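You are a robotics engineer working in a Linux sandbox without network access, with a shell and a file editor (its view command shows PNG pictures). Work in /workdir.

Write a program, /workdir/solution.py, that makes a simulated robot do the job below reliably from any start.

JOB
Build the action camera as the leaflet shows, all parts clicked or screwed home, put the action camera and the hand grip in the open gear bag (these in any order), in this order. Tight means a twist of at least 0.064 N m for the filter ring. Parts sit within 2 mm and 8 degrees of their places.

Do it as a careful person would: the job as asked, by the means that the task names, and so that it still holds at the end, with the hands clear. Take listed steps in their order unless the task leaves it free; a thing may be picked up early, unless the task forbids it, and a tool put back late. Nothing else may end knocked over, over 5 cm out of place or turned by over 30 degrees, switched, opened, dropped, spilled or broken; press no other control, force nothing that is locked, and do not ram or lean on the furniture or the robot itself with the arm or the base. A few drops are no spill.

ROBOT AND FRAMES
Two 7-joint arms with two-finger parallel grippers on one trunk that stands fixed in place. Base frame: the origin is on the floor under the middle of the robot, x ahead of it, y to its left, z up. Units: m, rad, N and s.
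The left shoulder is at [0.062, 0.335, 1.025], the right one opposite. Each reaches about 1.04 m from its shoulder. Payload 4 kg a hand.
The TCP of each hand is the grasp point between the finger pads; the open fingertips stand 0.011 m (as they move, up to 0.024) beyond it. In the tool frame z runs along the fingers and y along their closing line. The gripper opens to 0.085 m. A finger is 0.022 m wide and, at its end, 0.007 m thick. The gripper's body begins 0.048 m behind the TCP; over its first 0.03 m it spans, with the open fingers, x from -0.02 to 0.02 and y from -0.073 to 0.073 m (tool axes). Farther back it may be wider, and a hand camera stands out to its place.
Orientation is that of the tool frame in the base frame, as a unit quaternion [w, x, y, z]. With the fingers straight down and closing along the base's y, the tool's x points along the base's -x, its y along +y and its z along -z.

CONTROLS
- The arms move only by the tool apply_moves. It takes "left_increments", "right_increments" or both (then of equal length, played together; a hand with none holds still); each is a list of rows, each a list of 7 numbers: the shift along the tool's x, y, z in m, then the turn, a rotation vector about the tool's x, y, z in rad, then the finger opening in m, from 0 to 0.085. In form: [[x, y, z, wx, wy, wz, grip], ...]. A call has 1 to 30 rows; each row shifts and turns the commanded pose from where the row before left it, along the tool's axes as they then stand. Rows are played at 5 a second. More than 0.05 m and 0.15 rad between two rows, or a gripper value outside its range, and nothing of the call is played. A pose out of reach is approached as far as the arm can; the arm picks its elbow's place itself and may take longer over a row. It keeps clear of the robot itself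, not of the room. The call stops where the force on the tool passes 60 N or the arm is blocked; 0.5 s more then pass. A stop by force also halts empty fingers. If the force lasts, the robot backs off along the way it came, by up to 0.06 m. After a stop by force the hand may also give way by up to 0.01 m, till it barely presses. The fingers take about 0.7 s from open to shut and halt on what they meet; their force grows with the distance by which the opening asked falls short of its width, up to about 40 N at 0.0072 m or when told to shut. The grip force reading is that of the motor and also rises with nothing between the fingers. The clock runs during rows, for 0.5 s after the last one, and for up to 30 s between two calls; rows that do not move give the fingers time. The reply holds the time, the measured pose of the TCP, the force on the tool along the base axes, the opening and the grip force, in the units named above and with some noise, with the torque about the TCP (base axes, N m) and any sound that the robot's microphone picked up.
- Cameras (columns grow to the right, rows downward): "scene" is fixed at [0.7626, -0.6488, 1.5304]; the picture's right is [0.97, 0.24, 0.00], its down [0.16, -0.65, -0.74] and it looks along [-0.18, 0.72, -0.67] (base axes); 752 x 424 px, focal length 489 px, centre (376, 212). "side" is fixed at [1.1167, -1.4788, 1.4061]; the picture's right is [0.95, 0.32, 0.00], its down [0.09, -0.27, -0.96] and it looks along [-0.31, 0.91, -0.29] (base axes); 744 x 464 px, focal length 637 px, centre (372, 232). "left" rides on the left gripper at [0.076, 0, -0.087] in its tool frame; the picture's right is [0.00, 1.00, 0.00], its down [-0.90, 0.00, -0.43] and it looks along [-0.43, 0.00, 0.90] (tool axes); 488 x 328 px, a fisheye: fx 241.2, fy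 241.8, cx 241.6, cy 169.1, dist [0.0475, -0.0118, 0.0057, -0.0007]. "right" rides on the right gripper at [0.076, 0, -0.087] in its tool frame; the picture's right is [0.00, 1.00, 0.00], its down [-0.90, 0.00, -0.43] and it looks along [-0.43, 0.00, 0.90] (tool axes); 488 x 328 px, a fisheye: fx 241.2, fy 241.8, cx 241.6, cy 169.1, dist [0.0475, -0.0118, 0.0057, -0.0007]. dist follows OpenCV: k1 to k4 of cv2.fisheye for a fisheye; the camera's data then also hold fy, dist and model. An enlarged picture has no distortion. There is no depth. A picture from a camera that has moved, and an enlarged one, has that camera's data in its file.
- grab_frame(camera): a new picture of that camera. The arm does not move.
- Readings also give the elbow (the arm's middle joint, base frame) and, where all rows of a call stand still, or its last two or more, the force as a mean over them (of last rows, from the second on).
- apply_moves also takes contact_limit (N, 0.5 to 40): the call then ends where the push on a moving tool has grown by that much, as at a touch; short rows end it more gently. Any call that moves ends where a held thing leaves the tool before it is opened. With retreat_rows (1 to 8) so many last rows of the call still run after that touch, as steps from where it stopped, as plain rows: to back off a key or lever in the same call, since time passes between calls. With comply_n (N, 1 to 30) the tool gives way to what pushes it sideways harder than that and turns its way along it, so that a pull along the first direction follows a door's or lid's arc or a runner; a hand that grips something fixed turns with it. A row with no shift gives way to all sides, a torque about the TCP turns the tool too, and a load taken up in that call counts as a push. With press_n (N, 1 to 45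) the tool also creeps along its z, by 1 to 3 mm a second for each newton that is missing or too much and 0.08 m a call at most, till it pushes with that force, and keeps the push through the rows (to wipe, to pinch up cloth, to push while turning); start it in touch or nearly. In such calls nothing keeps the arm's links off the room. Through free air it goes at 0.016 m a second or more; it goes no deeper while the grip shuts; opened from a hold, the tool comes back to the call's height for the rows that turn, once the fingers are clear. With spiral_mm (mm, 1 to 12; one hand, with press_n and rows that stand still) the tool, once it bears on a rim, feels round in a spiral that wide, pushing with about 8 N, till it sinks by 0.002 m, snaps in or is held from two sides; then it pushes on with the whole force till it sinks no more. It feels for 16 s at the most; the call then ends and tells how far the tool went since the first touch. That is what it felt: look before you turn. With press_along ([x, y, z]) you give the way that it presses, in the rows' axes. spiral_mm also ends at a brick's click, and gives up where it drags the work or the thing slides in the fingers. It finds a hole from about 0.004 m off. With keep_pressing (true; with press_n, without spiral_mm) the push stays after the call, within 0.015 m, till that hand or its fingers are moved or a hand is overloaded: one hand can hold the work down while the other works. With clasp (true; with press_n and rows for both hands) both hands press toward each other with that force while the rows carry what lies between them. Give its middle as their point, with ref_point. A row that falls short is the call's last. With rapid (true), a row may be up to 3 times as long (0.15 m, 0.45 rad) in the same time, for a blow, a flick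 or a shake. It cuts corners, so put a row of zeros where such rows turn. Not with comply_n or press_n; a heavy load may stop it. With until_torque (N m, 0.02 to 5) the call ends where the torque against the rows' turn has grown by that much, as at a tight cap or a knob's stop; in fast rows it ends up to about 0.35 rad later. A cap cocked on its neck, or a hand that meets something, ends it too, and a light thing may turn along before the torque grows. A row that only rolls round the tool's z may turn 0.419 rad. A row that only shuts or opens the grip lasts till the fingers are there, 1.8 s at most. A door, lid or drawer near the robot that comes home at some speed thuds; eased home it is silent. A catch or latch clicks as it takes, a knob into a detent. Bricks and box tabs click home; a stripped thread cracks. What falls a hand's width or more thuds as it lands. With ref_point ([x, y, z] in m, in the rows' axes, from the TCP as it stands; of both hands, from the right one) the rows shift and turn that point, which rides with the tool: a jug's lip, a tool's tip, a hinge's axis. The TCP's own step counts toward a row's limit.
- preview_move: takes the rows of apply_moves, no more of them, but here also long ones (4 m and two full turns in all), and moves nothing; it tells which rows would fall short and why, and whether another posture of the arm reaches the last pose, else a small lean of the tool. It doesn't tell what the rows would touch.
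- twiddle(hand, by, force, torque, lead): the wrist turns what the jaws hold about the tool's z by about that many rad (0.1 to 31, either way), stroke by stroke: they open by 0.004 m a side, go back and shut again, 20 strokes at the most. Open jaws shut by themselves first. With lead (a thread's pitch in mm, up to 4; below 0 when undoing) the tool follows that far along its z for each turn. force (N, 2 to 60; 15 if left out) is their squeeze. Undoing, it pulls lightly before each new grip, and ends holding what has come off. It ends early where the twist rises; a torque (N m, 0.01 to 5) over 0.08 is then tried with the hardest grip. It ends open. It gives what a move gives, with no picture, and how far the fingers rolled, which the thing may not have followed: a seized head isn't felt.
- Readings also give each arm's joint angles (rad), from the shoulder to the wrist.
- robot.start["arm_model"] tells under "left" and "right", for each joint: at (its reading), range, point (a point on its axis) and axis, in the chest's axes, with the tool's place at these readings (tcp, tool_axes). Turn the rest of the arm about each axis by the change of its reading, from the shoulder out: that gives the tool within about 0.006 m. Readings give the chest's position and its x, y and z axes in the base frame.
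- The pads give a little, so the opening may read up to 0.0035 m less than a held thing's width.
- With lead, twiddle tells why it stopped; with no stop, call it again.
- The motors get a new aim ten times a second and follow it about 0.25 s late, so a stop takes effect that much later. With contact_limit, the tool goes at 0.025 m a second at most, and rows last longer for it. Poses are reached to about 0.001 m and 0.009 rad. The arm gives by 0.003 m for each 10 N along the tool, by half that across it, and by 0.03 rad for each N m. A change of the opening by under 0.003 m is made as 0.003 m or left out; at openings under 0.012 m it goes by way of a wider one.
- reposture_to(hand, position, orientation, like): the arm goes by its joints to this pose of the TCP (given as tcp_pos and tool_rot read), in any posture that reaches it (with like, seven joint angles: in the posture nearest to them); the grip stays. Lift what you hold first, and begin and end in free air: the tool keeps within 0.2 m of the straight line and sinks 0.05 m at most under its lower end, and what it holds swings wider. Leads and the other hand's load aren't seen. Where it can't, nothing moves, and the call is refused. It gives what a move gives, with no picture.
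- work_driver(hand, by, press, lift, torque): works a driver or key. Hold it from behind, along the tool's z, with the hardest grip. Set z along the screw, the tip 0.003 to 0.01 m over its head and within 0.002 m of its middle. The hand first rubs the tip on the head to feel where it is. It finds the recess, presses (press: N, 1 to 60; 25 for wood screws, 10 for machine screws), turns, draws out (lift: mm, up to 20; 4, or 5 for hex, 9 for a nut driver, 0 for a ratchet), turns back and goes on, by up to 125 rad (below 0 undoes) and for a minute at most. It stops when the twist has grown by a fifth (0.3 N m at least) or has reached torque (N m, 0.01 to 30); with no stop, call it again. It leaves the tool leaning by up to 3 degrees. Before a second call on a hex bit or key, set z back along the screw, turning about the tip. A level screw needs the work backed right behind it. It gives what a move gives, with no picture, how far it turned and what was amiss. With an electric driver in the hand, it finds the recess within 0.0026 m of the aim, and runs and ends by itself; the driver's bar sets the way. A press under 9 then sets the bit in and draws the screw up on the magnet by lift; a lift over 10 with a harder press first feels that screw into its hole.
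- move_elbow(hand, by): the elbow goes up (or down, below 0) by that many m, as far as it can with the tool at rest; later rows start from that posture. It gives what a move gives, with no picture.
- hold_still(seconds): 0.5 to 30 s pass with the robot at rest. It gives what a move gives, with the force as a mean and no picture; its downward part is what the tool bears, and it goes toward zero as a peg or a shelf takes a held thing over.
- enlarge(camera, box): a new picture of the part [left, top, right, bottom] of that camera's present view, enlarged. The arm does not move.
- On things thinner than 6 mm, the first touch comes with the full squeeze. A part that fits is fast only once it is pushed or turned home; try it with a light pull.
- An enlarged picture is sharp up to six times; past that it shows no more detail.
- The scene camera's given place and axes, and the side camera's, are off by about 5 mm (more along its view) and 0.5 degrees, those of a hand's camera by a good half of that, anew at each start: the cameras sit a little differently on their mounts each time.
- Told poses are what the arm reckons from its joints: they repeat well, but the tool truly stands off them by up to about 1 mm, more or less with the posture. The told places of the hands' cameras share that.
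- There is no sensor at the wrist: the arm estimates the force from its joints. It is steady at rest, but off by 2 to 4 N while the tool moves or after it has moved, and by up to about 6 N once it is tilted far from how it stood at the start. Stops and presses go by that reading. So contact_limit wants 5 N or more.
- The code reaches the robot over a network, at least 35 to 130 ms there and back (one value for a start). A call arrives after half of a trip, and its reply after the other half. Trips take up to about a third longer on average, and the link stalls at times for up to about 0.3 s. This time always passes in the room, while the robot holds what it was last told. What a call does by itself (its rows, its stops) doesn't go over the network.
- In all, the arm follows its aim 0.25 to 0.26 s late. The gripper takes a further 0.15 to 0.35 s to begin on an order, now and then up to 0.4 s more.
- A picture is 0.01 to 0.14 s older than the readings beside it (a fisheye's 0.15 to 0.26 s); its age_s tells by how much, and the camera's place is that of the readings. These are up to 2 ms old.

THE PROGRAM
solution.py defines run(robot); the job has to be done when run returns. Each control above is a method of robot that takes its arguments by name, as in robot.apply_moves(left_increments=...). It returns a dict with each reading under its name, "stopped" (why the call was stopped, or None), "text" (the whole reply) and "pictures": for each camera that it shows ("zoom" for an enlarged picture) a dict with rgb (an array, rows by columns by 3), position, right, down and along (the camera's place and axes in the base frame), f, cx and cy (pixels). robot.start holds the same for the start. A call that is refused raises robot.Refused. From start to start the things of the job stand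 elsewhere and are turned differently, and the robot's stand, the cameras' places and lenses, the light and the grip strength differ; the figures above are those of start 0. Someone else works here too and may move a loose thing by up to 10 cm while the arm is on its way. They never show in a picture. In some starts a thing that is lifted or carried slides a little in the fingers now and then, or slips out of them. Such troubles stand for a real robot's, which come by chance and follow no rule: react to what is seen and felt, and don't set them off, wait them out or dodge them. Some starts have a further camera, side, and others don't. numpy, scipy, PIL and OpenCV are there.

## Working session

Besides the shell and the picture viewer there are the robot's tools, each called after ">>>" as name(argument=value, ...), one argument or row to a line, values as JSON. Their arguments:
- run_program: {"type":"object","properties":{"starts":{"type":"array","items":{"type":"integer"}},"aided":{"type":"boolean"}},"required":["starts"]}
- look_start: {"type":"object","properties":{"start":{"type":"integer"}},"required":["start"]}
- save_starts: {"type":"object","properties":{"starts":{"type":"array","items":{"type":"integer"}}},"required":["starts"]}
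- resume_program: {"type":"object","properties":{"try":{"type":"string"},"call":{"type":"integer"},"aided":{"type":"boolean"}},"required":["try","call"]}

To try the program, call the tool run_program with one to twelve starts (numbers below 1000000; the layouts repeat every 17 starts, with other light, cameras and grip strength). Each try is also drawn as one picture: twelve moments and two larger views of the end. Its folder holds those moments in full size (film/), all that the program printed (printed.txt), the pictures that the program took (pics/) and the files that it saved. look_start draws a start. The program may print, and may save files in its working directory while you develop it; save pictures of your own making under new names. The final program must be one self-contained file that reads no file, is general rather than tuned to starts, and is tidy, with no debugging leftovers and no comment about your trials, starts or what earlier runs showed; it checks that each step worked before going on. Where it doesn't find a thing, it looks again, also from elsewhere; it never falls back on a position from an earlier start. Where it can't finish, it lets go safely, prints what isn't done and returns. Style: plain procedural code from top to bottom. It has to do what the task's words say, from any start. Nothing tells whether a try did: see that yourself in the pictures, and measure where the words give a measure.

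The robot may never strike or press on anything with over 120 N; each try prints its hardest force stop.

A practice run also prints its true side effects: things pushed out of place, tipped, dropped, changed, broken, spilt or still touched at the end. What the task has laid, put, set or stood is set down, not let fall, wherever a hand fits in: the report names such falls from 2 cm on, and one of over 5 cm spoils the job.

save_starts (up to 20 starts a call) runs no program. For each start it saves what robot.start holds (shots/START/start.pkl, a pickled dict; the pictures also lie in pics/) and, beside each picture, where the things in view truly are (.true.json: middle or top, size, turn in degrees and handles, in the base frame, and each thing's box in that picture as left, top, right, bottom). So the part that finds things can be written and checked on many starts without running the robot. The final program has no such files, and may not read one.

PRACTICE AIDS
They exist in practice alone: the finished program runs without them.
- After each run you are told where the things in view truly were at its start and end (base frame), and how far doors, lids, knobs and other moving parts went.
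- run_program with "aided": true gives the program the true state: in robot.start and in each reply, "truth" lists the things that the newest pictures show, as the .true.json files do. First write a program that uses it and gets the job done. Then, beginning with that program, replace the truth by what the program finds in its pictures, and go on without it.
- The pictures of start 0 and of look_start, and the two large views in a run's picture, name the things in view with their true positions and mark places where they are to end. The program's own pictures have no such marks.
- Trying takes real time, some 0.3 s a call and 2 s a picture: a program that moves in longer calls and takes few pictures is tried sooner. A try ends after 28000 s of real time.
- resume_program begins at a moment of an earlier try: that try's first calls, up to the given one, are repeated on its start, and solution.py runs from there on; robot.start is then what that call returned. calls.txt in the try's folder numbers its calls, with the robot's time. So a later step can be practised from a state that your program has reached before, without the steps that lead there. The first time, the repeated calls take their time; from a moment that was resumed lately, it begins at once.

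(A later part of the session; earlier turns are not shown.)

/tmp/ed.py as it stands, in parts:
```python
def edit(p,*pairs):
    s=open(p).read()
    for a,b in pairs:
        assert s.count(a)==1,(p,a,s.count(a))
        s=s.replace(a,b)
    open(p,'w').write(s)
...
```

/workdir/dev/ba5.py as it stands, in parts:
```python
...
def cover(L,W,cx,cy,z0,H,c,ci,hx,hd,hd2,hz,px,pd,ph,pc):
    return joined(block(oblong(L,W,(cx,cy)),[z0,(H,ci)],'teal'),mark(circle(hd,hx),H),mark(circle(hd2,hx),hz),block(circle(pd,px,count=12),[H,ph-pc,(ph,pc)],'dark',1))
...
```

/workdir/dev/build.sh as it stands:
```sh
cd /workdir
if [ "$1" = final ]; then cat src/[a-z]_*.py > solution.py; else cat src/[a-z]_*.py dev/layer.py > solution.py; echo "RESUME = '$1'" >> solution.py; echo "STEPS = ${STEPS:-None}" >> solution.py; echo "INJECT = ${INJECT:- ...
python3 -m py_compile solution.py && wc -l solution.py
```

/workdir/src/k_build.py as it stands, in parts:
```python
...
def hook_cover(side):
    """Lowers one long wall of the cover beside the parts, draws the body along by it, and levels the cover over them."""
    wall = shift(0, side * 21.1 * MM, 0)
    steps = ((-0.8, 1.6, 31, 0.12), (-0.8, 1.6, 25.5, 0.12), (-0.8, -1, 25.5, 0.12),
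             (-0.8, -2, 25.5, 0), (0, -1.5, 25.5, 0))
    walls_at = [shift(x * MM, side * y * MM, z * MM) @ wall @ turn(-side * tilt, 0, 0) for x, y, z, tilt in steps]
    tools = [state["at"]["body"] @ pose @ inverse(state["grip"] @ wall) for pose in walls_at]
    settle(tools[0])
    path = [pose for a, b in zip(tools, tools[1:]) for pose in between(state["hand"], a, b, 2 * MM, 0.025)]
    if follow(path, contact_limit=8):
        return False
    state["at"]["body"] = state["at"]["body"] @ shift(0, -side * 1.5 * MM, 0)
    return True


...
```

```bash
cd /workdir; python3 - <<'E'
exec(open('dev/ed.py').read())
edit('src/k_build.py',('"""Lowers one long wall of the cover beside the parts, draws the body along by it, and levels the cover over them."""','"""Lowers one long wall of the cover beside the parts, draws the body along by it, and levels the cover."""'))
E
awk 'length>120{print FILENAME": "FNR}' src/*.py; sh dev/build.sh; cd dev; time sh par.sh plan1.py | tail -40; cat furn2.py
```

```text
2016 solution.py
0 body:r b0.0 e0.4>(0.56,-0.01,0.749) e0.0 | card:l b0.0 e0.1>e0.0 | batt:l b0.0 e0.0>e0.5 | modu:l b0.6 e0.2>(0.63,-0.06,0.749) e0.5 | modu:r b0.0 e0.2>e0.0 | cove:r b0.3 e0.9>(0.65,-0.05,0.749) e0.2 | cove:r b0.0 e0.4>e1.2 | ring:r b0.0 e0.0>e1.2 | cap:r b0.0 e0.3>e1.2 | cap:r b0.0 e0.0>e1.2 | body:l b0.0 e0.1>(0.65,0.35,0.741) e0.0 | grip:l b0.0 e0.0>(0.62,0.39,0.741) e0.4 17s
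1 body:r b0.0 e0.0>(0.52,-0.05,0.749) e0.0 | card:r b0.0 e0.0>e0.1 | batt:r b0.8 e0.9>(0.44,0.08,0.749) e0.7 | batt:r b0.0 e0.1>e0.4 | modu:l b0.0 e0.9>e0.1 | cove:r b0.0 e0.3>e1.2 | ring:r b0.0 e0.0>e1.2 | cap:r b0.0 e0.0>e1.2 | cap:r b0.0 e0.6>e1.2 | body:l b0.0 e0.1>(0.62,0.31,0.741) e0.0 | grip:l b0.0 e0.0>(0.58,0.35,0.741) e0.4 14s
2 card:r b0.0 e0.0>e0.0 | batt:r b0.0 e0.0>e1.3 | modu:r b0.0 e0.0>e0.1 | cove:r b0.0 e0.3>e1.3 | ring:l b0.0 e0.0>e1.2 | cap:l b0.0 e0.0>e1.2 | cap:l b0.0 e0.0>e1.2 | body:l b0.0 e0.0>(0.71,0.18,0.741) e0.7 | grip:l b0.0 e0.0>(0.71,0.24,0.741) e1.2 3s
3 card:r b0.0 e0.4>e0.3 | batt:r b0.0 e0.1>e0.9 | modu:r b0.0 e0.0>e0.5 | cove:r b0.0 e1.2>e1.7 | ring:r b0.0 e0.0>e1.6 | cap:r b0.0 e0.8>e1.7 | cap:r b0.0 e0.0>e1.7 | body:l b0.3 e0.7>(0.69,0.32,0.741) e0.7 | grip:l b0.0 e0.0>(0.65,0.35,0.741) e0.4 11s
4 body:r b0.0 e0.0>(0.54,-0.08,0.749) e0.0 | card:r b0.0 e0.0>e0.1 | batt:l b0.0 e0.1>e0.7 | modu:r b0.0 e0.4>e0.0 | cove:r b0.0 e0.8>e1.2 | ring:r b0.0 e0.0>e1.2 | cap:r b0.0 e0.3>e1.2 | cap:r b0.0 e0.0>e1.2 | body:l b0.0 e0.3>(0.65,0.28,0.741) e0.0 | grip:l b0.0 e0.1>(0.62,0.32,0.741) e0.4 13s
5 card:r b0.0 e0.0>e0.0 | batt:r b0.0 e0.4>e1.2 | modu:r b0.2 e0.2>(0.36,0.03,0.749) e0.0 | modu:r b0.0 e0.0>e0.0 | cove:r b0.0 e0.0>e1.2 | ring:l b0.0 e0.0>e1.2 | cap:l b0.0 e0.4>e1.2 | cap:l b0.0 e0.0>e1.2 | body:l b0.0 e0.0>(0.71,0.18,0.741) e0.7 | grip:l b0.0 e0.0>(0.71,0.24,0.741) e1.2 7s
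6 body:r b0.0 e0.0>(0.62,-0.05,0.749) e0.0 | card:r b0.0 e0.9>e0.6 | batt:r b0.0 e0.1>e0.7 | modu:r b0.0 e0.1>e0.0 | cove:r b0.5 e0.3>(0.67,-0.13,0.749) e0.4 | cove:r b0.0 e0.3>e1.2 | ring:r b0.0 e0.5>e1.2 | cap:r b0.0 e1.3>e1.2 | cap:r b0.0 e0.8>e1.6 | body:l b0.2 e0.8>(0.72,0.28,0.741) e0.5 | grip:l b0.0 e0.0>(0.69,0.32,0.741) e0.7 14s
7 card:r b0.0 e0.0>e0.0 | batt:l b0.0 e0.4>e1.2 | modu:r b0.0 e0.0>e0.1 | cove:r b0.0 e0.2>e1.3 | ring:l b0.0 e0.0>e1.2 | cap:l b0.0 e0.2>e1.2 | cap:l b0.0 e0.0>e1.2 | body:l b0.0 e0.0>(0.71,0.18,0.741) e0.7 | grip:l b0.8 e0.6>(0.42,-0.03,0.749) e0.9 | grip:l b0.0 e0.1>(0.71,0.24,0.741) e1.2 11s
8 body:r b0.2 e0.0>(0.61,-0.08,0.749) e0.0 | card:r b0.0 e0.5>e0.0 | batt:r b0.0 e0.1>e1.3 | modu:r b0.3 e0.0>(0.53,0.01,0.749) e0.2 | modu:r b0.0 e0.1>e0.5 | cove:r b0.2 e1.2>(0.51,0.00,0.749) e0.0 | cove:r b0.0 e0.1>e1.3 | ring:r b0.0 e0.6>e1.2 | cap:r b0.0 e1.2>e1.2 | cap:r b0.0 e0.5>e1.2 | body:l b0.0 e1.0>(0.72,0.28,0.741) e0.7 | grip:l b0.0 e0.0>(0.69,0.32,0.741) e0.7 18s
9 grip:r b0.0 e0.0>(0.42,0.00,0.749) e0.0 | card:r b0.0 e0.0>e0.0 | batt:l b0.0 e0.1>e0.8 | modu:r b0.0 e0.1>e0.4 | cove:r b0.0 e1.0>e1.2 | ring:r b0.0 e0.0>e1.2 | cap:r b0.0 e0.2>e1.2 | cap:r b0.0 e0.0>e1.2 | body:l b0.0 e0.3>(0.65,0.28,0.741) e0.0 | grip:l b0.0 e0.0>(0.62,0.32,0.741) e0.4 14s
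10 body:r b0.0 e0.1>(0.47,0.02,0.749) e0.0 | card:l b0.0 e0.0>e0.0 | batt:r b0.0 e0.0>e0.4 | modu:r b0.0 e0.1>e0.0 | cove:r b0.0 e0.6>e1.2 | ring:r b0.0 e0.0>e1.2 | cap:r b0.0 e0.1>e1.2 | cap:r b0.0 e0.0>e1.2 | body:l b0.2 e0.1>(0.81,0.18,0.747) e1.4 | grip:l b0.0 e0.0>(0.45,-0.00,0.749) e0.0 | grip:l b0.5 e0.7>(0.82,0.13,0.749) e2.6 7s
11 body:r b0.2 e0.4>(0.58,0.00,0.749) e0.0 | grip:l b0.0 e0.0>(0.49,0.08,0.749) e0.0 | card:l b0.0 e0.1>e0.4 | batt:l b1.6 e0.6>(0.55,0.13,0.757L) e0.1 | batt:l b0.8 e0.6>(0.63,0.05,0.749) e0.9 | batt:l b0.0 e0.7>e1.4 | modu:l b0.0 e1.2>e0.4 | cove:r b0.3 e0.8>(0.69,-0.02,0.749) e0.1 | cove:r b0.0 e1.3>e1.3 | ring:r b0.0 e0.8>e1.3 | cap:r b0.0 e1.3>e1.3 | cap:r b0.0 e1.3>e1.3 | body:l b0.0 e0.0>(0.72,0.35,0.741) e0.7 | grip:l b0.0 e0.0>(0.69,0.39,0.741) e0.7 24s
12 body:r b0.0 e0.1>(0.59,-0.13,0.749) e0.0 | card:r b0.0 e0.0>e0.1 | batt:r b0.0 e0.0>e0.4 | modu:r b0.0 e0.9>e0.0 | cove:r b0.0 e1.2>e1.2 | ring:r b0.0 e0.0>e1.2 | cap:r b0.0 e0.2>e1.2 | cap:r b0.0 e0.0>e1.2 | body:l b0.0 e1.3>(0.65,0.28,0.741) e0.0 | grip:l b0.0 e0.0>(0.62,0.32,0.741) e0.4 13s
13 body:r b0.2 e0.0>(0.61,-0.03,0.749) e0.0 | card:r b0.0 e0.3>e0.1 | batt:l b0.0 e0.4>e1.0 | modu:r b0.0 e0.1>e0.3 | cove:r b0.0 e1.6>e1.3 | ring:r b0.0 e0.0>e1.6 | cap:r b0.0 e0.7>e1.6 | cap:r b0.0 e0.2>e1.2 | body:l b0.0 e0.7>(0.69,0.31,0.741) e0.1 | grip:l b0.0 e0.0>(0.65,0.35,0.741) e0.4 12s
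14 body:r b0.0 e0.9>(0.61,-0.08,0.749) e0.0 | grip:r b0.0 e0.0>(0.46,0.04,0.749) e0.0 | card:r b0.0 e0.4>e0.4 | batt:r b0.0 e1.3>e0.4 | modu:r b0.0 e1.0>e0.0 | cove:r b0.0 e1.5>e1.2 | ring:r b0.0 e0.0>e1.2 | cap:r b0.0 e0.6>e1.2 | cap:r b0.0 e0.5>e1.4 | body:l b0.0 e1.1>(0.69,0.31,0.741) e0.1 | grip:l b0.0 e0.0>(0.65,0.35,0.741) e0.4 13s
15 body:r b0.0 e0.0>(0.48,-0.03,0.749) e0.0 | card:r b0.0 e0.0>e0.1 | batt:r b0.0 e0.0>e0.4 | modu:r b0.0 e0.5>e0.0 | cove:r b0.0 e0.9>e1.2 | ring:r b0.0 e0.0>e1.2 | cap:r b0.0 e0.9>e1.2 | cap:r b0.0 e0.0>e1.2 | body:l b0.0 e0.1>(0.69,0.24,0.741) e0.2 | grip:l b0.0 e0.0>(0.65,0.28,0.741) e0.4 10s
16 body:r b0.0 e0.0>(0.57,-0.04,0.749) e0.0 | card:l b0.0 e0.1>e0.1 | batt:r b0.0 e0.0>e0.4 | modu:r b0.0 e1.1>e0.0 | cove:r b0.0 e1.1>e1.2 | ring:r b0.0 e0.0>e1.2 | cap:r b0.0 e0.8>e1.2 | cap:r b0.0 e1.0>e1.2 | body:l b0.0 e0.3>(0.69,0.31,0.741) e0.1 | grip:l b0.0 e0.0>(0.65,0.35,0.741) e0.4 14s
import sys,glob,pickle,time,cv2,numpy as np
for _f in sorted(glob.glob('/workdir/src/[a-l]_*.py')): exec(compile(open(_f).read(),_f,'exec'))
cases=[('027_start124','board'),('024_start93','leaflet'),('027_start127','leaflet'),('020_start76','leaflet'),('025_start99','leaflet'),('026_start110','leaflet')]
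for r,n in cases[(sys.argv[1]!='0')::2]:
    d='/workdir/runs/'+r
    meta,_=pickle.load(open(d+'/fits.pkl','rb'))
    files=sorted(glob.glob(d+'/pics/*_zoom.png'),key=lambda f:int(f.split('/')[-1].split('_')[0]))
    final=meta[-1]['state']; tint=final['tint']; ref=next(m['state']['at'] for m in meta if 'shutter cap' in m['state']['at'] or 'battery' in m['state']['at'])
    state.update(mount={h:MOUNT for h in HANDS},at={},shapes=dict(SHAPES))
    pics=[]
    for m,f in zip(meta[:4],files):
        im=(cv2.GaussianBlur(cv2.imread(f)[...,::-1].astype(np.float32),(0,0),0.7)/tint[m['hand']]).astype(np.float32)
        bl=moved(m['tool'],fingers_shape(round(m['w'],4)))['solids']
        p=masked(dict(hand=m['hand'],tool=m['tool'],f=m['f'],centre=m['centre'],image=im,blinds=bl,free=np.ones(im.shape[:2],bool)),bl,1.5*MM)
        edge_distances(p); colour_maps(p); pics.append(p)
    out=r+' '+n
    def err(p): return np.linalg.norm((p-ref[n])[:3,3])*1e3
    places = np.array([0.6, 0.0]) + square(0.42, 0.03)
    starts = spread(n, np.eye(4), places, np.full(GRID.shape[:2], TABLE), 0.2)
    for tol,keep in((0.015,12),(0.015,40),(0.01,12),(0.01,40),(0.007,40),(0.025,24)):
        t=time.process_time(); p,s=search(SHAPES[n],starts,pics,tol,FLAT*0.3,keep,1.2*MM); out+=f" | {tol},{keep}: {s:.2f} e{err(p):.0f} {time.process_time()-t:.1f}s"
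    print(out,flush=True)
real	1m50.012s
user	3m29.552s
sys	0m7.999s
```

```bash
cd /workdir; cat dev/layer.py; STEPS=2 sh dev/build.sh; tail -3 solution.py
```

```text
# ================================================================ development only
import resource, pickle, time, sys, traceback
np.set_printoptions(precision=2, suppress=True, linewidth=200)
DEV = dict(calls=0, pics=0, fits=[], meta=[], truth={}, depth=0)
LOGF = open('log.txt', 'w')
TRUE = {'body': 'action camera', 'battery': 'camera battery'}
def log(*a):
    print(f"[{DEV['calls']}] {state['reading']['time']:.0f}s" + ' ' * DEV['depth'], *a, file=LOGF, flush=True)
def brief(v):
    if isinstance(v, np.ndarray) and v.shape == (4, 4):
        return f"<{v[0,3]*1e3:.1f},{v[1,3]*1e3:.1f},{v[2,3]*1e3:.1f} y{np.degrees(np.arctan2(v[1,0],v[0,0])):.1f} t{np.degrees(np.arccos(min(abs(v[2,2]),1))):.1f}>"
    if isinstance(v, dict): return f"pic{v.get('n')}"
    if isinstance(v, (list, tuple)): return '[' + ','.join(brief(x) for x in v[:4]) + ']'
    if isinstance(v, (float, np.floating)): return f"{v:.3f}"
    return getattr(v, '__name__', str(v))[:40]
_ask = ask
def ask(method, **arguments):
    DEV['calls'] += 1
    try: r = _ask(method, **arguments)
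    except state['robot'].Refused as e:
        log('REFUSED', method, e); raise
    if 'left_tcp_pos' in r:
        j = np.array(reading('joint angles')); DEV.setdefault('joints', []).append((DEV['calls'], state['hand'], j, tcp()))
        if abs(j[4]) > 1.4 or j[5] < 0.3 or abs(j[6]) > 2.7 or method == 'reposture_to': log('JOINTS', method, state['hand'], j, np.array(posture(state['hand'], tcp())))
    for t in r.get('truth') or []:
        old = DEV['truth'].get(t['name']); DEV['truth'][t['name']] = t
        if old and np.linalg.norm(np.subtract(old['centre'], t['centre'])) > 0.006 and t['name'] not in [TRUE.get(n, n) for n in (state['held'], *state['fitted'])]:
            log('TRUTH moved', t['name'], old['centre'], '->', t['centre'], t.get('yaw'), t.get('tilt'))
    extra = [l[:160] for l in r['text'].split('\n') if l and not l.startswith(('left_', 'right_', 'chest', 'time', 'right joints')) and 'as much as was asked' not in l and 'joints allow' not in l]
    if method != 'enlarge' and extra: log('TEXT', extra)
    if 'press_n' in arguments or 'contact_limit' in arguments:
        log('press %s' % arguments['press_n'] if 'press_n' in arguments else 'guard' + (' STOP' if r['stopped'] else ''), brief(tcp()), 'F', reading('ft_force'), 'Tz', reading('ft_torque')[2], 'w', reading('gripper_width'),
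            'in body %s' % ((inverse(state['at']['body']) @ held_pose())[:3, 3] * 1e3) if state['held'] and 'body' in state['at'] else '')
    return r
_photograph = photograph
def photograph(*a):
    p = _photograph(*a); DEV['pics'] += 1; p['n'] = DEV['pics']
    DEV['meta'].append(dict({k: p[k] for k in ('n', 'hand', 'tool', 'f', 'centre')}, w=reading('gripper_width'), tint=state['tint'].get(p['hand']), truth=dict(DEV['truth']),
        state={k: (dict(v) if isinstance(v, dict) else list(v) if isinstance(v, list) else v) for k, v in state.items() if k not in ('robot', 'reading')}))
    return p
_refine = refine
def refine(shape, pose, picture, doubt, others=()):
    out, share = _refine(shape, pose, picture, doubt, others)
    DEV['fits'].append(dict(n=picture['n'], by=sys._getframe(1).f_code.co_name, shape=shape, pose=out, start=pose, share=share, tool=picture['tool'], blinds=[*picture['blinds'], *others], mount=state['mount'][picture['hand']]))
    DEV.setdefault('shares', []).append(round(float(share), 2))
    return out, share
def traced(name):
    f = globals()[name]
    def g(*a, **k):
        big = name in ('fit', 'pack', 'survey', 'put_aside', 'insert', 'screw_home', 'set_down', 'recover', 'pick', 'put_back')
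        if name in ('fit', 'pack'):
            pickle.dump(({k: v for k, v in state.items() if k not in ('robot', 'reading')}), open(f"state_{DEV['calls']}.pkl", 'wb'))
        if big: log('>', name, *[brief(x) for x in a]); DEV['depth'] += 1
        c0 = DEV['calls']; DEV['shares'] = []; t0 = time.process_time()
        before = state['grip'] if name == 'measure_grip' else state['at'].get(a[0]) if name == 'measure' else None
        try: r = f(*a, **k)
        except Mishap as m:
            if big: log('MISHAP', m)
            raise
        finally: DEV['depth'] -= big
        note = ''
        if name == 'measure_grip':
            d = state['grip'] @ inverse(before); note = f"d={(state['grip']-before)[:3,3]*1e3} r={np.degrees(rotvec_of(d))}"
        if name == 'measure': note = brief(state['at'][a[0]]) + f" d={(state['at'][a[0]]-before)[:3,3]*1e3}"
        if name == 'locate':
            t = DEV['truth'].get(TRUE.get(a[0], a[0])); note = brief(state['at'][a[0]]) + (f" true {t['centre']} {t['yaw']} {t['tilt']}" if t else '')
        if name == 'locate_bag': note = brief(state['at']['bag']) + str(DEV['truth'].get('open gear bag', {}).get('centre'))
        if name == 'survey': note = ' '.join(f"{n}{brief(p)}" for n, p in state['at'].items())
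        if name == 'calibrate':
            e = inverse(MOUNT) @ state['mount'][state['hand']]; note = f"{e[:3,3]*1e3} {np.degrees(rotvec_of(e))}"
        if name == 'settle':
            e = inverse(a[0]) @ tcp(); log('settle', (e[:3, 3] * 1e3).round(2), np.degrees(rotvec_of(e)).round(2), 'calls', DEV['calls'] - c0); return r
        if not big or name == 'survey': log(name, *[brief(x) for x in a[:1 if name == 'sits' else 2]], '=', brief(r) if r is not None else '', note, DEV['shares'] or '', f"{time.process_time()-t0:.1f}s")
        return r
    g.__name__ = name; globals()[name] = g
for _n in ('fit', 'pack', 'survey', 'put_aside', 'insert', 'screw_home', 'set_down', 'recover', 'pick', 'locate', 'locate_bag', 'measure', 'measure_grip', 'gap_of', 'twist', 'hook_cover', 'body_turn', 'calibrate', 'find_part', 'find_furniture', 'settle', 'put_back'): traced(_n)
_pick, _follow, RND = pick, follow, np.random.default_rng()
def pick(name, *a):
    r = _pick(name, *a)
    if r and INJECT and DEV.get('slips', 0) < 3 and RND.random() < INJECT.get(name, INJECT['*']) * 0.3 ** DEV.get('slips ' + name, 0):
        DEV['slip'] = 1 if RND.random() < 0.85 else 2
    else: DEV['slip'] = 0
    return r
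def follow(poses, **o):
    if state['held'] and DEV.get('slip') and not o and (len(poses) > 7 or (DEV['slip'] == 1 and sys._getframe(2).f_code.co_name == 'insert')):
        DEV['slip'] -= 1
        if not DEV['slip']:
            name = state['held']; k = int(RND.integers(1, max(len(poses) - 3, 2)))
            DEV['slips'] = DEV.get('slips', 0) + 1; DEV['slips ' + name] = DEV.get('slips ' + name, 0) + 1
            _follow(poses[:k])
            log('INJECT', name, k, len(poses), brief(held_pose())); print('INJECT', name, brief(held_pose()))
            state['opening'] = opening_for(state['width']); play([aim()] * 3 + list(poses[k:k + 2]))
            state['opening'] = 0; play([aim()] * 4); check_hold()
            raise Mishap(f"the {name} has shifted in the fingers")
    return _follow(poses, **o)
_run, _work = run, work
def work(steps): return _work(steps[:STEPS])
def run(robot):
    try:
        if RESUME:
            def when(p):
                n = p.split('state_')[1][:-4]
                return next(float(l.split()[1][:-1]) for l in open(p.split('state_')[0] + 'log.txt') if l.startswith(f'[{n}]'))
            state.update(pickle.load(open(min(RESUME.split(), key=lambda p: abs(when(p) - robot.start['time'])), 'rb')), robot=robot, reading=robot.start)
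            robot.start['pictures'] = {h: dict(cx=241.6, cy=169.1, f=241.2, dist=[0.0475], rgb=np.zeros((328, 488, 3))) for h in HANDS}
            state.setdefault('felt', []); state.setdefault('missed', {n: [] for n in LOOSE})
            if 'holder' in state['at']: state['shapes']['memory card'] = LOOSE_CARD
            if not state['fitted']: state['shapes']['body'] = SHAPES['body']
            ask('hold_still', seconds=0.5)
            steps = [(fit, n) for n in SEATS if n not in state['fitted']] + [(pack, n) for n in ('body', 'hand grip') if n not in state['packed']]
            real = survey
            globals().update(survey=lambda aside: globals().update(survey=real))
            print('left', [n for _, n in work(steps)]); withdraw()
        else: _run(robot)
    except Exception:
        print(traceback.format_exc()[-1500:])
    finally:
        pickle.dump((DEV['meta'], DEV['fits']), open('fits.pkl', 'wb')); pickle.dump(DEV.get('joints'), open('joints.pkl', 'wb')); print('calls', DEV['calls'], 'pics', DEV['pics'], 'time', state['reading']['time'], 'cpu %.0f' % time.process_time(), 'rss', resource.getrusage(resource.RUSAGE_SELF).ru_maxrss // 1024)
2016 solution.py
RESUME = ''
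STEPS = 2
INJECT = None
```

>>> run_program(
  starts=[119,124],
)

```text
start 119: the program ran to its end; ended at 241 s after 112 calls; force stops 0; side effects: none; picture: runs/031_start119/film.png
truly, at the start (base frame, m): action camera middle [0.629, -0.033, 0.756], turned 123.0 degrees; memory card middle [0.541, 0.088, 0.761], turned -45.0 degrees; camera battery middle [0.531, 0.244, 0.752], turned 129.0 degrees; lens module middle [0.704, 0.006, 0.766], turned -73.0 degrees; front cover middle [0.754, -0.132, 0.76], turned 141.0 degrees; filter ring middle [0.626, -0.131, 0.754], turned -45.0 degrees; lens cap middle [0.691, -0.196, 0.754], turned -45.0 degrees; shutter cap middle [0.572, -0.094, 0.753], turned -160.0 degrees; open gear bag middle [0.654, 0.35, 0.794]; hand grip middle [0.429, 0.061, 0.798], turned 2.0 degrees
truly, at the end (base frame, m): action camera middle [0.557, -0.007, 0.756], turned -150.0 degrees; memory card middle [0.532, -0.021, 0.765], turned -150.0 degrees; camera battery middle [0.545, -0.013, 0.765], turned -150.0 degrees; lens module middle [0.704, 0.006, 0.766], turned -73.0 degrees; front cover middle [0.754, -0.132, 0.76], turned 141.0 degrees; filter ring middle [0.626, -0.131, 0.754], turned -45.0 degrees; lens cap middle [0.691, -0.196, 0.754], turned -45.0 degrees; shutter cap middle [0.572, -0.094, 0.753], turned -160.0 degrees; open gear bag middle [0.654, 0.35, 0.794]; hand grip middle [0.429, 0.061, 0.798], turned 2.0 degrees; cabin door lever middle [0.608, 0.695, 1.021], turned to -0.0 degrees (shut 0.0, open 40.0)
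truly, parts that move: cabin door lever turns from 0 (shut) to 40 (open) degrees: -0 at the start, -0 to -0 on the way, -0 at the end
done
calls 112 pics 28 time 241.3 cpu 54 rss 233

start 124: the program ran to its end; ended at 198 s after 96 calls; force stops 0; side effects: none; picture: runs/031_start124/film.png
truly, at the start (base frame, m): action camera middle [0.443, -0.03, 0.756], turned 178.0 degrees; memory card middle [0.448, 0.079, 0.761], turned -88.0 degrees; camera battery middle [0.475, 0.127, 0.761], turned -155.0 degrees; lens module middle [0.299, 0.032, 0.764], turned -78.0 degrees; front cover middle [0.44, -0.126, 0.76], turned 154.0 degrees; filter ring middle [0.36, -0.138, 0.754], turned -88.0 degrees; lens cap middle [0.388, -0.228, 0.754], turned -111.0 degrees; shutter cap middle [0.349, -0.081, 0.753], turned 122.0 degrees; open gear bag middle [0.71, 0.185, 0.794]; hand grip middle [0.414, 0.19, 0.798], turned -123.0 degrees; camera leaflet middle [0.657, -0.134, 0.873], turned -95.0 degrees; small work board middle [0.407, -0.052, 0.749], turned -88.0 degrees
truly, at the end (base frame, m): action camera middle [0.444, -0.029, 0.756], turned 177.0 degrees; memory card middle [0.416, -0.028, 0.765], turned -2.0 degrees; camera battery middle [0.43, -0.028, 0.765], turned 178.0 degrees; lens module middle [0.299, 0.032, 0.764], turned -78.0 degrees; front cover middle [0.44, -0.126, 0.76], turned 154.0 degrees; filter ring middle [0.36, -0.138, 0.754], turned -88.0 degrees; lens cap middle [0.388, -0.228, 0.754], turned -111.0 degrees; shutter cap middle [0.349, -0.081, 0.753], turned 122.0 degrees; open gear bag middle [0.71, 0.185, 0.794]; hand grip middle [0.414, 0.19, 0.798], turned -123.0 degrees
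truly, parts that move: cabin door lever turns from 0 (shut) to 40 (open) degrees: -0 at the start, -0 to -0 on the way, -0 at the end
done
calls 96 pics 24 time 198.3 cpu 43 rss 234
```

```bash
cd /workdir; sh dev/build.sh final; cp solution.py /tmp/final_032.py
```

```text
1893 solution.py
```

>>> run_program(
  starts=[131,132,133,134,135,136,137,138,139,140,141,142],
)

```text
start 131: the program ran to its end; ended at 810 s after 453 calls; force stops 0; side effects: none; picture: runs/032_start131/film.png
truly, at the start (base frame, m): action camera middle [0.575, -0.159, 0.756], turned -85.0 degrees; memory card middle [0.541, 0.018, 0.761], turned -45.0 degrees; camera battery middle [0.334, 0.013, 0.752], turned -71.0 degrees; lens module middle [0.689, -0.07, 0.767], turned 80.0 degrees; front cover middle [0.753, -0.22, 0.76], turned 120.0 degrees; filter ring middle [0.587, -0.041, 0.754], turned -153.0 degrees; lens cap middle [0.691, -0.267, 0.754], turned -45.0 degrees; shutter cap middle [0.648, -0.178, 0.753], turned -77.0 degrees; open gear bag middle [0.654, 0.28, 0.794]; hand grip middle [0.435, -0.071, 0.798], turned -159.0 degrees; small work board middle [0.601, -0.106, 0.749], turned -45.0 degrees
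truly, at the end (base frame, m): action camera middle [0.656, 0.28, 0.748], turned 44.0 degrees; memory card middle [0.676, 0.299, 0.757], turned 44.0 degrees; camera battery middle [0.666, 0.29, 0.757], turned 44.0 degrees; lens module middle [0.645, 0.269, 0.763], turned -136.0 degrees; front cover middle [0.656, 0.28, 0.766], turned 45.0 degrees; filter ring middle [0.645, 0.269, 0.778], turned 32.0 degrees; lens cap middle [0.645, 0.269, 0.781], turned -75.0 degrees; shutter cap middle [0.67, 0.294, 0.777], turned -61.0 degrees; open gear bag middle [0.654, 0.28, 0.794]; hand grip middle [0.626, 0.312, 0.79], turned -111.0 degrees; cabin door lever middle [0.608, 0.624, 1.021], turned to -0.0 degrees (shut 0.0, open 40.0); cabin door middle [0.404, 0.828, 0.999], turned to 0.0 degrees (shut 0.0, open 100.0)
truly, parts that move: cabin door lever turns from 0 (shut) to 40 (open) degrees: -0 at the start, -0 to -0 on the way, -0 at the end; cabin door turns from 0 (shut) to 100 (open) degrees: 0 at the start, 0 to 0 on the way, 0 at the end
battery: the battery slipped out of the fingers
done

start 132: the program ran to its end; ended at 1048 s after 603 calls; force stops 0; side effects: none; picture: runs/032_start132/film.png
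truly, at the start (base frame, m): action camera middle [0.652, -0.055, 0.756], turned -138.0 degrees; memory card middle [0.576, 0.053, 0.761], turned -45.0 degrees; camera battery middle [0.667, 0.124, 0.752], turned -100.0 degrees; lens module middle [0.52, -0.078, 0.767], turned -72.0 degrees; front cover middle [0.75, -0.134, 0.76], turned -45.0 degrees; filter ring middle [0.661, -0.166, 0.754], turned -45.0 degrees; lens cap middle [0.726, -0.231, 0.754], turned -45.0 degrees; shutter cap middle [0.687, -0.213, 0.753], turned -128.0 degrees; open gear bag middle [0.69, 0.315, 0.794]; hand grip middle [0.457, 0.05, 0.798], turned -78.0 degrees
truly, at the end (base frame, m): action camera middle [0.695, 0.316, 0.748], turned -136.0 degrees; memory card middle [0.674, 0.296, 0.757], turned -136.0 degrees; camera battery middle [0.685, 0.305, 0.757], turned 44.0 degrees; lens module middle [0.706, 0.326, 0.763], turned -138.0 degrees; front cover middle [0.695, 0.316, 0.766], turned -136.0 degrees; filter ring middle [0.706, 0.326, 0.778], turned -14.0 degrees; lens cap middle [0.706, 0.326, 0.781], turned 29.0 degrees; shutter cap middle [0.68, 0.302, 0.777], turned -100.0 degrees; open gear bag middle [0.69, 0.315, 0.794]; hand grip middle [0.656, 0.352, 0.79], turned -61.0 degrees; cabin door lever middle [0.644, 0.66, 1.021], turned to -0.0 degrees (shut 0.0, open 40.0)
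truly, parts that move: cabin door lever turns from 0 (shut) to 40 (open) degrees: -0 at the start, -0 to -0 on the way, -0 at the end
done

start 133: the program ran to its end; ended at 886 s after 477 calls; force stops 0; side effects: none; picture: runs/032_start133/film.png
truly, at the start (base frame, m): action camera middle [0.682, -0.066, 0.756], turned -61.0 degrees; memory card middle [0.576, 0.053, 0.761], turned -45.0 degrees; camera battery middle [0.507, 0.206, 0.752], turned 124.0 degrees; lens module middle [0.647, 0.03, 0.767], turned -136.0 degrees; front cover middle [0.75, -0.134, 0.76], turned -45.0 degrees; filter ring middle [0.661, -0.166, 0.754], turned -45.0 degrees; lens cap middle [0.711, -0.219, 0.754], turned -145.0 degrees; shutter cap middle [0.62, 0.002, 0.753], turned 142.0 degrees; open gear bag middle [0.69, 0.315, 0.794]; hand grip middle [0.52, 0.057, 0.798], turned -78.0 degrees; small work board middle [0.636, -0.071, 0.749], turned -45.0 degrees; cabin door lever middle [0.644, 0.66, 1.021], turned to -0.0 degrees (shut 0.0, open 40.0)
truly, at the end (base frame, m): action camera middle [0.697, 0.321, 0.748], turned 45.0 degrees; memory card middle [0.718, 0.342, 0.757], turned -135.0 degrees; camera battery middle [0.707, 0.331, 0.757], turned 45.0 degrees; lens module middle [0.686, 0.31, 0.763], turned -135.0 degrees; front cover middle [0.697, 0.321, 0.766], turned 45.0 degrees; filter ring middle [0.686, 0.31, 0.778], turned -9.0 degrees; lens cap middle [0.686, 0.31, 0.781], turned -5.0 degrees; shutter cap middle [0.711, 0.335, 0.777], turned -22.0 degrees; open gear bag middle [0.69, 0.315, 0.794]; hand grip middle [0.662, 0.345, 0.79], turned -79.0 degrees; cabin door lever middle [0.644, 0.66, 1.021], turned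 to -0.0 degrees (shut 0.0, open 40.0)
truly, parts that move: cabin door lever turns from 0 (shut) to 40 (open) degrees: -0 at the start, -0 to -0 on the way, -0 at the end
done

start 134: the program ran to its end; ended at 830 s after 463 calls; force stops 0; side effects: none; picture: runs/032_start134/film.png
truly, at the start (base frame, m): action camera middle [0.544, -0.144, 0.756], turned 59.0 degrees; memory card middle [0.576, -0.018, 0.761], turned -45.0 degrees; camera battery middle [0.419, -0.095, 0.752], turned 73.0 degrees; lens module middle [0.677, -0.116, 0.767], turned 69.0 degrees; front cover middle [0.728, -0.197, 0.76], turned 59.0 degrees; filter ring middle [0.661, -0.237, 0.754], turned -45.0 degrees; lens cap middle [0.746, -0.299, 0.754], turned -103.0 degrees; shutter cap middle [0.617, -0.127, 0.753], turned -38.0 degrees; open gear bag middle [0.69, 0.244, 0.794]; hand grip middle [0.505, 0.107, 0.789], turned 81.0 degrees; small work board middle [0.636, -0.141, 0.749], turned -45.0 degrees
truly, at the end (base frame, m): action camera middle [0.69, 0.245, 0.748], turned 45.0 degrees; memory card middle [0.71, 0.265, 0.757], turned 45.0 degrees; camera battery middle [0.7, 0.254, 0.757], turned 45.0 degrees; lens module middle [0.679, 0.234, 0.763], turned 43.0 degrees; front cover middle [0.69, 0.245, 0.766], turned 45.0 degrees; filter ring middle [0.679, 0.234, 0.778], turned -12.0 degrees; lens cap middle [0.679, 0.234, 0.781], turned 32.0 degrees; shutter cap middle [0.704, 0.259, 0.777], turned -29.0 degrees; open gear bag middle [0.69, 0.244, 0.794]; hand grip middle [0.661, 0.276, 0.79], turned 92.0 degrees; cabin door lever middle [0.644, 0.589, 1.021], turned to -0.0 degrees (shut 0.0, open 40.0); cabin door middle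 [0.439, 0.793, 0.999], turned to 0.0 degrees (shut 0.0, open 100.0)
truly, parts that move: cabin door lever turns from 0 (shut) to 40 (open) degrees: -0 at the start, -0 to -0 on the way, -0 at the end; cabin door turns from 0 (shut) to 100 (open) degrees: 0 at the start, 0 to 0 on the way, 0 at the end
done

start 135: the program ran to its end; ended at 1017 s after 500 calls; force stops 0; side effects: none; picture: runs/032_start135/film.png
truly, at the start (base frame, m): action camera middle [0.547, -0.073, 0.756], turned -175.0 degrees; memory card middle [0.576, 0.053, 0.761], turned -45.0 degrees; camera battery middle [0.387, -0.012, 0.752], turned -96.0 degrees; lens module middle [0.67, -0.006, 0.767], turned -111.0 degrees; front cover middle [0.718, -0.109, 0.76], turned 140.0 degrees; filter ring middle [0.654, -0.179, 0.754], turned -104.0 degrees; lens cap middle [0.726, -0.231, 0.754], turned -45.0 degrees; shutter cap middle [0.739, -0.189, 0.753], turned 35.0 degrees; open gear bag middle [0.69, 0.315, 0.794]; hand grip middle [0.412, 0.101, 0.789], turned 147.0 degrees
truly, at the end (base frame, m): action camera middle [0.692, 0.318, 0.748], turned -135.0 degrees; memory card middle [0.672, 0.299, 0.757], turned -135.0 degrees; camera battery middle [0.682, 0.309, 0.757], turned -135.0 degrees; lens module middle [0.703, 0.329, 0.763], turned -136.0 degrees; front cover middle [0.692, 0.318, 0.766], turned -136.0 degrees; filter ring middle [0.703, 0.329, 0.778], turned -73.0 degrees; lens cap middle [0.703, 0.329, 0.781], turned 42.0 degrees; shutter cap middle [0.677, 0.304, 0.777], turned -120.0 degrees; open gear bag middle [0.69, 0.315, 0.794]; hand grip middle [0.656, 0.351, 0.79], turned -78.0 degrees; cabin door lever middle [0.644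, 0.66, 1.021], turned to -0.0 degrees (shut 0.0, open 40.0)
truly, parts that move: cabin door lever turns from 0 (shut) to 40 (open) degrees: -0 at the start, -0 to -0 on the way, -0 at the end
done

start 136: the program ran to its end; ended at 990 s after 488 calls; force stops 0; side effects: none; picture: runs/032_start136/film.png
truly, at the start (base frame, m): action camera middle [0.629, -0.033, 0.756], turned 123.0 degrees; memory card middle [0.541, 0.088, 0.761], turned -45.0 degrees; camera battery middle [0.531, 0.244, 0.752], turned 129.0 degrees; lens module middle [0.704, 0.006, 0.766], turned -73.0 degrees; front cover middle [0.754, -0.132, 0.76], turned 141.0 degrees; filter ring middle [0.626, -0.131, 0.754], turned -45.0 degrees; lens cap middle [0.691, -0.196, 0.754], turned -45.0 degrees; shutter cap middle [0.572, -0.094, 0.753], turned -160.0 degrees; open gear bag middle [0.654, 0.35, 0.794]; hand grip middle [0.429, 0.061, 0.798], turned 2.0 degrees; small work board middle [0.601, -0.035, 0.749], turned -45.0 degrees
truly, at the end (base frame, m): action camera middle [0.658, 0.355, 0.748], turned -133.0 degrees; memory card middle [0.639, 0.334, 0.757], turned -133.0 degrees; camera battery middle [0.649, 0.345, 0.757], turned -133.0 degrees; lens module middle [0.669, 0.366, 0.763], turned -133.0 degrees; front cover middle [0.658, 0.355, 0.766], turned -133.0 degrees; filter ring middle [0.669, 0.366, 0.778], turned -26.0 degrees; lens cap middle [0.669, 0.366, 0.781], turned 104.0 degrees; shutter cap middle [0.645, 0.34, 0.777], turned 41.0 degrees; open gear bag middle [0.654, 0.35, 0.794]; hand grip middle [0.62, 0.385, 0.79], turned 17.0 degrees; cabin door lever middle [0.608, 0.695, 1.021], turned to -0.0 degrees (shut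 0.0, open 40.0)
truly, parts that move: cabin door lever turns from 0 (shut) to 40 (open) degrees: -0 at the start, -0 to -0 on the way, -0 at the end
done

start 137: the program ran to its end; ended at 1031 s after 505 calls; force stops 0; side effects: none; picture: runs/032_start137/film.png
truly, at the start (base frame, m): action camera middle [0.52, -0.122, 0.756], turned -7.0 degrees; memory card middle [0.506, 0.053, 0.761], turned -45.0 degrees; camera battery middle [0.387, 0.132, 0.747], turned -30.0 degrees; lens module middle [0.62, 0.025, 0.764], turned -106.0 degrees; front cover middle [0.663, -0.13, 0.76], turned 106.0 degrees; filter ring middle [0.59, -0.166, 0.754], turned -45.0 degrees; lens cap middle [0.655, -0.231, 0.754], turned -45.0 degrees; shutter cap middle [0.707, -0.18, 0.753], turned 34.0 degrees; open gear bag middle [0.619, 0.315, 0.794]; hand grip middle [0.498, 0.207, 0.789], turned -66.0 degrees
truly, at the end (base frame, m): action camera middle [0.621, 0.316, 0.748], turned 45.0 degrees; memory card middle [0.642, 0.337, 0.757], turned 45.0 degrees; camera battery middle [0.631, 0.326, 0.757], turned 45.0 degrees; lens module middle [0.61, 0.305, 0.763], turned -136.0 degrees; front cover middle [0.621, 0.316, 0.766], turned 44.0 degrees; filter ring middle [0.61, 0.305, 0.778], turned -5.0 degrees; lens cap middle [0.61, 0.305, 0.781], turned 81.0 degrees; shutter cap middle [0.636, 0.33, 0.777], turned 96.0 degrees; open gear bag middle [0.619, 0.315, 0.794]; hand grip middle [0.591, 0.348, 0.79], turned -128.0 degrees; cabin door lever middle [0.573, 0.66, 1.021], turned to -0.0 degrees (shut 0.0, open 40.0)
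truly, parts that move: cabin door lever turns from 0 (shut) to 40 (open) degrees: -0 at the start, -0 to -0 on the way, -0 at the end
done

start 138: the program ran to its end; ended at 824 s after 446 calls; force stops 0; side effects: none; picture: runs/032_start138/film.png
truly, at the start (base frame, m): action camera middle [0.362, -0.054, 0.756], turned -18.0 degrees; memory card middle [0.445, 0.08, 0.761], turned -90.0 degrees; camera battery middle [0.392, 0.087, 0.761], turned 6.0 degrees; lens module middle [0.476, 0.023, 0.767], turned 171.0 degrees; front cover middle [0.417, -0.207, 0.76], turned 95.0 degrees; filter ring middle [0.34, -0.175, 0.754], turned 20.0 degrees; lens cap middle [0.413, -0.132, 0.754], turned 87.0 degrees; shutter cap middle [0.431, -0.035, 0.753], turned 165.0 degrees; open gear bag middle [0.71, 0.185, 0.794]; hand grip middle [0.55, 0.129, 0.789], turned 17.0 degrees; small work board middle [0.4, -0.05, 0.749], turned -90.0 degrees
truly, at the end (base frame, m): action camera middle [0.711, 0.185, 0.748], turned -2.0 degrees; memory card middle [0.74, 0.184, 0.757], turned -2.0 degrees; camera battery middle [0.726, 0.184, 0.757], turned -2.0 degrees; lens module middle [0.696, 0.185, 0.763], turned 178.0 degrees; front cover middle [0.711, 0.185, 0.766], turned -1.0 degrees; filter ring middle [0.696, 0.185, 0.778], turned 45.0 degrees; lens cap middle [0.696, 0.185, 0.781], turned 98.0 degrees; shutter cap middle [0.731, 0.184, 0.777], turned -141.0 degrees; open gear bag middle [0.71, 0.185, 0.794]; hand grip middle [0.711, 0.238, 0.79], turned -10.0 degrees
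truly, parts that move: cabin door lever turns from 0 (shut) to 40 (open) degrees: -0 at the start, -0 to -0 on the way, -0 at the end
done

start 139: the program ran to its end; ended at 729 s after 403 calls; force stops 0; side effects: none; picture: runs/032_start139/film.png
truly, at the start (base frame, m): action camera middle [0.651, -0.074, 0.756], turned -71.0 degrees; memory card middle [0.58, 0.053, 0.761], turned -46.0 degrees; camera battery middle [0.465, 0.065, 0.761], turned 126.0 degrees; lens module middle [0.584, -0.001, 0.767], turned 13.0 degrees; front cover middle [0.732, -0.127, 0.76], turned 19.0 degrees; filter ring middle [0.663, -0.167, 0.754], turned -46.0 degrees; lens cap middle [0.727, -0.233, 0.754], turned -46.0 degrees; shutter cap middle [0.568, -0.093, 0.753], turned 102.0 degrees; open gear bag middle [0.69, 0.315, 0.794]; hand grip middle [0.423, 0.126, 0.789], turned 1.0 degrees
truly, at the end (base frame, m): action camera middle [0.693, 0.317, 0.748], turned -136.0 degrees; memory card middle [0.672, 0.296, 0.757], turned -136.0 degrees; camera battery middle [0.683, 0.307, 0.757], turned 44.0 degrees; lens module middle [0.704, 0.327, 0.763], turned 44.0 degrees; front cover middle [0.693, 0.317, 0.766], turned -135.0 degrees; filter ring middle [0.704, 0.327, 0.778], turned -102.0 degrees; lens cap middle [0.704, 0.327, 0.781], turned 27.0 degrees; shutter cap middle [0.678, 0.303, 0.777], turned 108.0 degrees; open gear bag middle [0.69, 0.315, 0.794]; hand grip middle [0.655, 0.352, 0.79], turned -144.0 degrees; cabin door lever middle [0.644, 0.66, 1.021], turned to -0.0 degrees (shut 0.0, open 40.0)
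truly, parts that move: cabin door lever turns from 0 (shut) to 40 (open) degrees: -0 at the start, -0 to -0 on the way, -0 at the end
done

start 140: the program ran to its end; ended at 793 s after 420 calls; force stops 0; side effects: none; picture: runs/032_start140/film.png
truly, at the start (base frame, m): action camera middle [0.541, -0.101, 0.756], turned 25.0 degrees; memory card middle [0.541, 0.018, 0.761], turned -45.0 degrees; camera battery middle [0.605, 0.08, 0.752], turned 81.0 degrees; lens module middle [0.63, -0.029, 0.767], turned 55.0 degrees; front cover middle [0.714, -0.17, 0.76], turned -45.0 degrees; filter ring middle [0.626, -0.202, 0.754], turned -45.0 degrees; lens cap middle [0.699, -0.262, 0.754], turned -9.0 degrees; shutter cap middle [0.624, -0.091, 0.753], turned 178.0 degrees; open gear bag middle [0.654, 0.28, 0.794]; hand grip middle [0.393, -0.088, 0.789], turned -30.0 degrees; small work board middle [0.601, -0.106, 0.749], turned -45.0 degrees
truly, at the end (base frame, m): action camera middle [0.657, 0.28, 0.748], turned 45.0 degrees; memory card middle [0.677, 0.301, 0.757], turned -135.0 degrees; camera battery middle [0.667, 0.289, 0.757], turned -135.0 degrees; lens module middle [0.646, 0.269, 0.763], turned 44.0 degrees; front cover middle [0.657, 0.28, 0.766], turned 44.0 degrees; filter ring middle [0.646, 0.269, 0.778], turned -29.0 degrees; lens cap middle [0.646, 0.269, 0.781], turned 110.0 degrees; shutter cap middle [0.671, 0.294, 0.777], turned 32.0 degrees; open gear bag middle [0.654, 0.28, 0.794]; hand grip middle [0.623, 0.314, 0.79], turned 69.0 degrees; cabin door lever middle [0.608, 0.624, 1.021], turned to -0.0 degrees (shut 0.0, open 40.0); cabin door middle [0.404, 0.828, 0.999], turned to 0.0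 degrees (shut 0.0, open 100.0)
truly, parts that move: cabin door lever turns from 0 (shut) to 40 (open) degrees: -0 at the start, -0 to -0 on the way, -0 at the end; cabin door turns from 0 (shut) to 100 (open) degrees: 0 at the start, 0 to 0 on the way, 0 at the end
done

start 141: the program ran to its end; ended at 893 s after 531 calls; force stops 0; side effects: none; picture: runs/032_start141/film.png
truly, at the start (base frame, m): action camera middle [0.443, -0.03, 0.756], turned 178.0 degrees; memory card middle [0.448, 0.079, 0.761], turned -88.0 degrees; camera battery middle [0.475, 0.127, 0.761], turned -155.0 degrees; lens module middle [0.299, 0.032, 0.764], turned -78.0 degrees; front cover middle [0.44, -0.126, 0.76], turned 154.0 degrees; filter ring middle [0.36, -0.138, 0.754], turned -88.0 degrees; lens cap middle [0.388, -0.228, 0.754], turned -111.0 degrees; shutter cap middle [0.349, -0.081, 0.753], turned 122.0 degrees; open gear bag middle [0.71, 0.185, 0.794]; hand grip middle [0.414, 0.19, 0.798], turned -123.0 degrees; small work board middle [0.407, -0.052, 0.749], turned -88.0 degrees
truly, at the end (base frame, m): action camera middle [0.71, 0.184, 0.748], turned -179.0 degrees; memory card middle [0.682, 0.184, 0.757], turned 1.0 degrees; camera battery middle [0.696, 0.185, 0.757], turned -179.0 degrees; lens module middle [0.726, 0.185, 0.763], turned 179.0 degrees; front cover middle [0.71, 0.184, 0.766], turned -180.0 degrees; filter ring middle [0.726, 0.185, 0.778], turned -72.0 degrees; lens cap middle [0.726, 0.185, 0.781], turned -53.0 degrees; shutter cap middle [0.69, 0.184, 0.777], turned 164.0 degrees; open gear bag middle [0.71, 0.185, 0.794]; hand grip middle [0.713, 0.237, 0.79], turned -177.0 degrees
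truly, parts that move: cabin door lever turns from 0 (shut) to 40 (open) degrees: -0 at the start, -0 to -0 on the way, -0 at the end
done

start 142: the program ran to its end; ended at 937 s after 489 calls; force stops 0; side effects: none; picture: runs/032_start142/film.png
truly, at the start (base frame, m): action camera middle [0.648, -0.139, 0.756], turned 45.0 degrees; memory card middle [0.612, 0.019, 0.761], turned -44.0 degrees; camera battery middle [0.46, 0.047, 0.758], turned 77.0 degrees; lens module middle [0.551, -0.096, 0.767], turned -76.0 degrees; front cover middle [0.788, -0.166, 0.76], turned -44.0 degrees; filter ring middle [0.7, -0.199, 0.754], turned -44.0 degrees; lens cap middle [0.766, -0.263, 0.754], turned -44.0 degrees; shutter cap middle [0.678, -0.068, 0.753], turned 135.0 degrees; open gear bag middle [0.725, 0.28, 0.794]; hand grip middle [0.537, 0.049, 0.798], turned 30.0 degrees
truly, at the end (base frame, m): action camera middle [0.732, 0.288, 0.748], turned 48.0 degrees; memory card middle [0.751, 0.309, 0.757], turned -132.0 degrees; camera battery middle [0.742, 0.298, 0.757], turned 48.0 degrees; lens module middle [0.721, 0.276, 0.763], turned -132.0 degrees; front cover middle [0.732, 0.288, 0.766], turned 48.0 degrees; filter ring middle [0.721, 0.276, 0.778], turned -24.0 degrees; lens cap middle [0.721, 0.276, 0.781], turned 108.0 degrees; shutter cap middle [0.745, 0.303, 0.777], turned -6.0 degrees; open gear bag middle [0.725, 0.28, 0.794]; hand grip middle [0.692, 0.314, 0.79], turned 164.0 degrees; cabin door lever middle [0.679, 0.624, 1.021], turned to -0.0 degrees (shut 0.0, open 40.0)
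truly, parts that move: cabin door lever turns from 0 (shut) to 40 (open) degrees: -0 at the start, -0 to -0 on the way, -0 at the end
battery: the battery slipped out of the fingers
battery: the battery slipped out of the fingers
done
```

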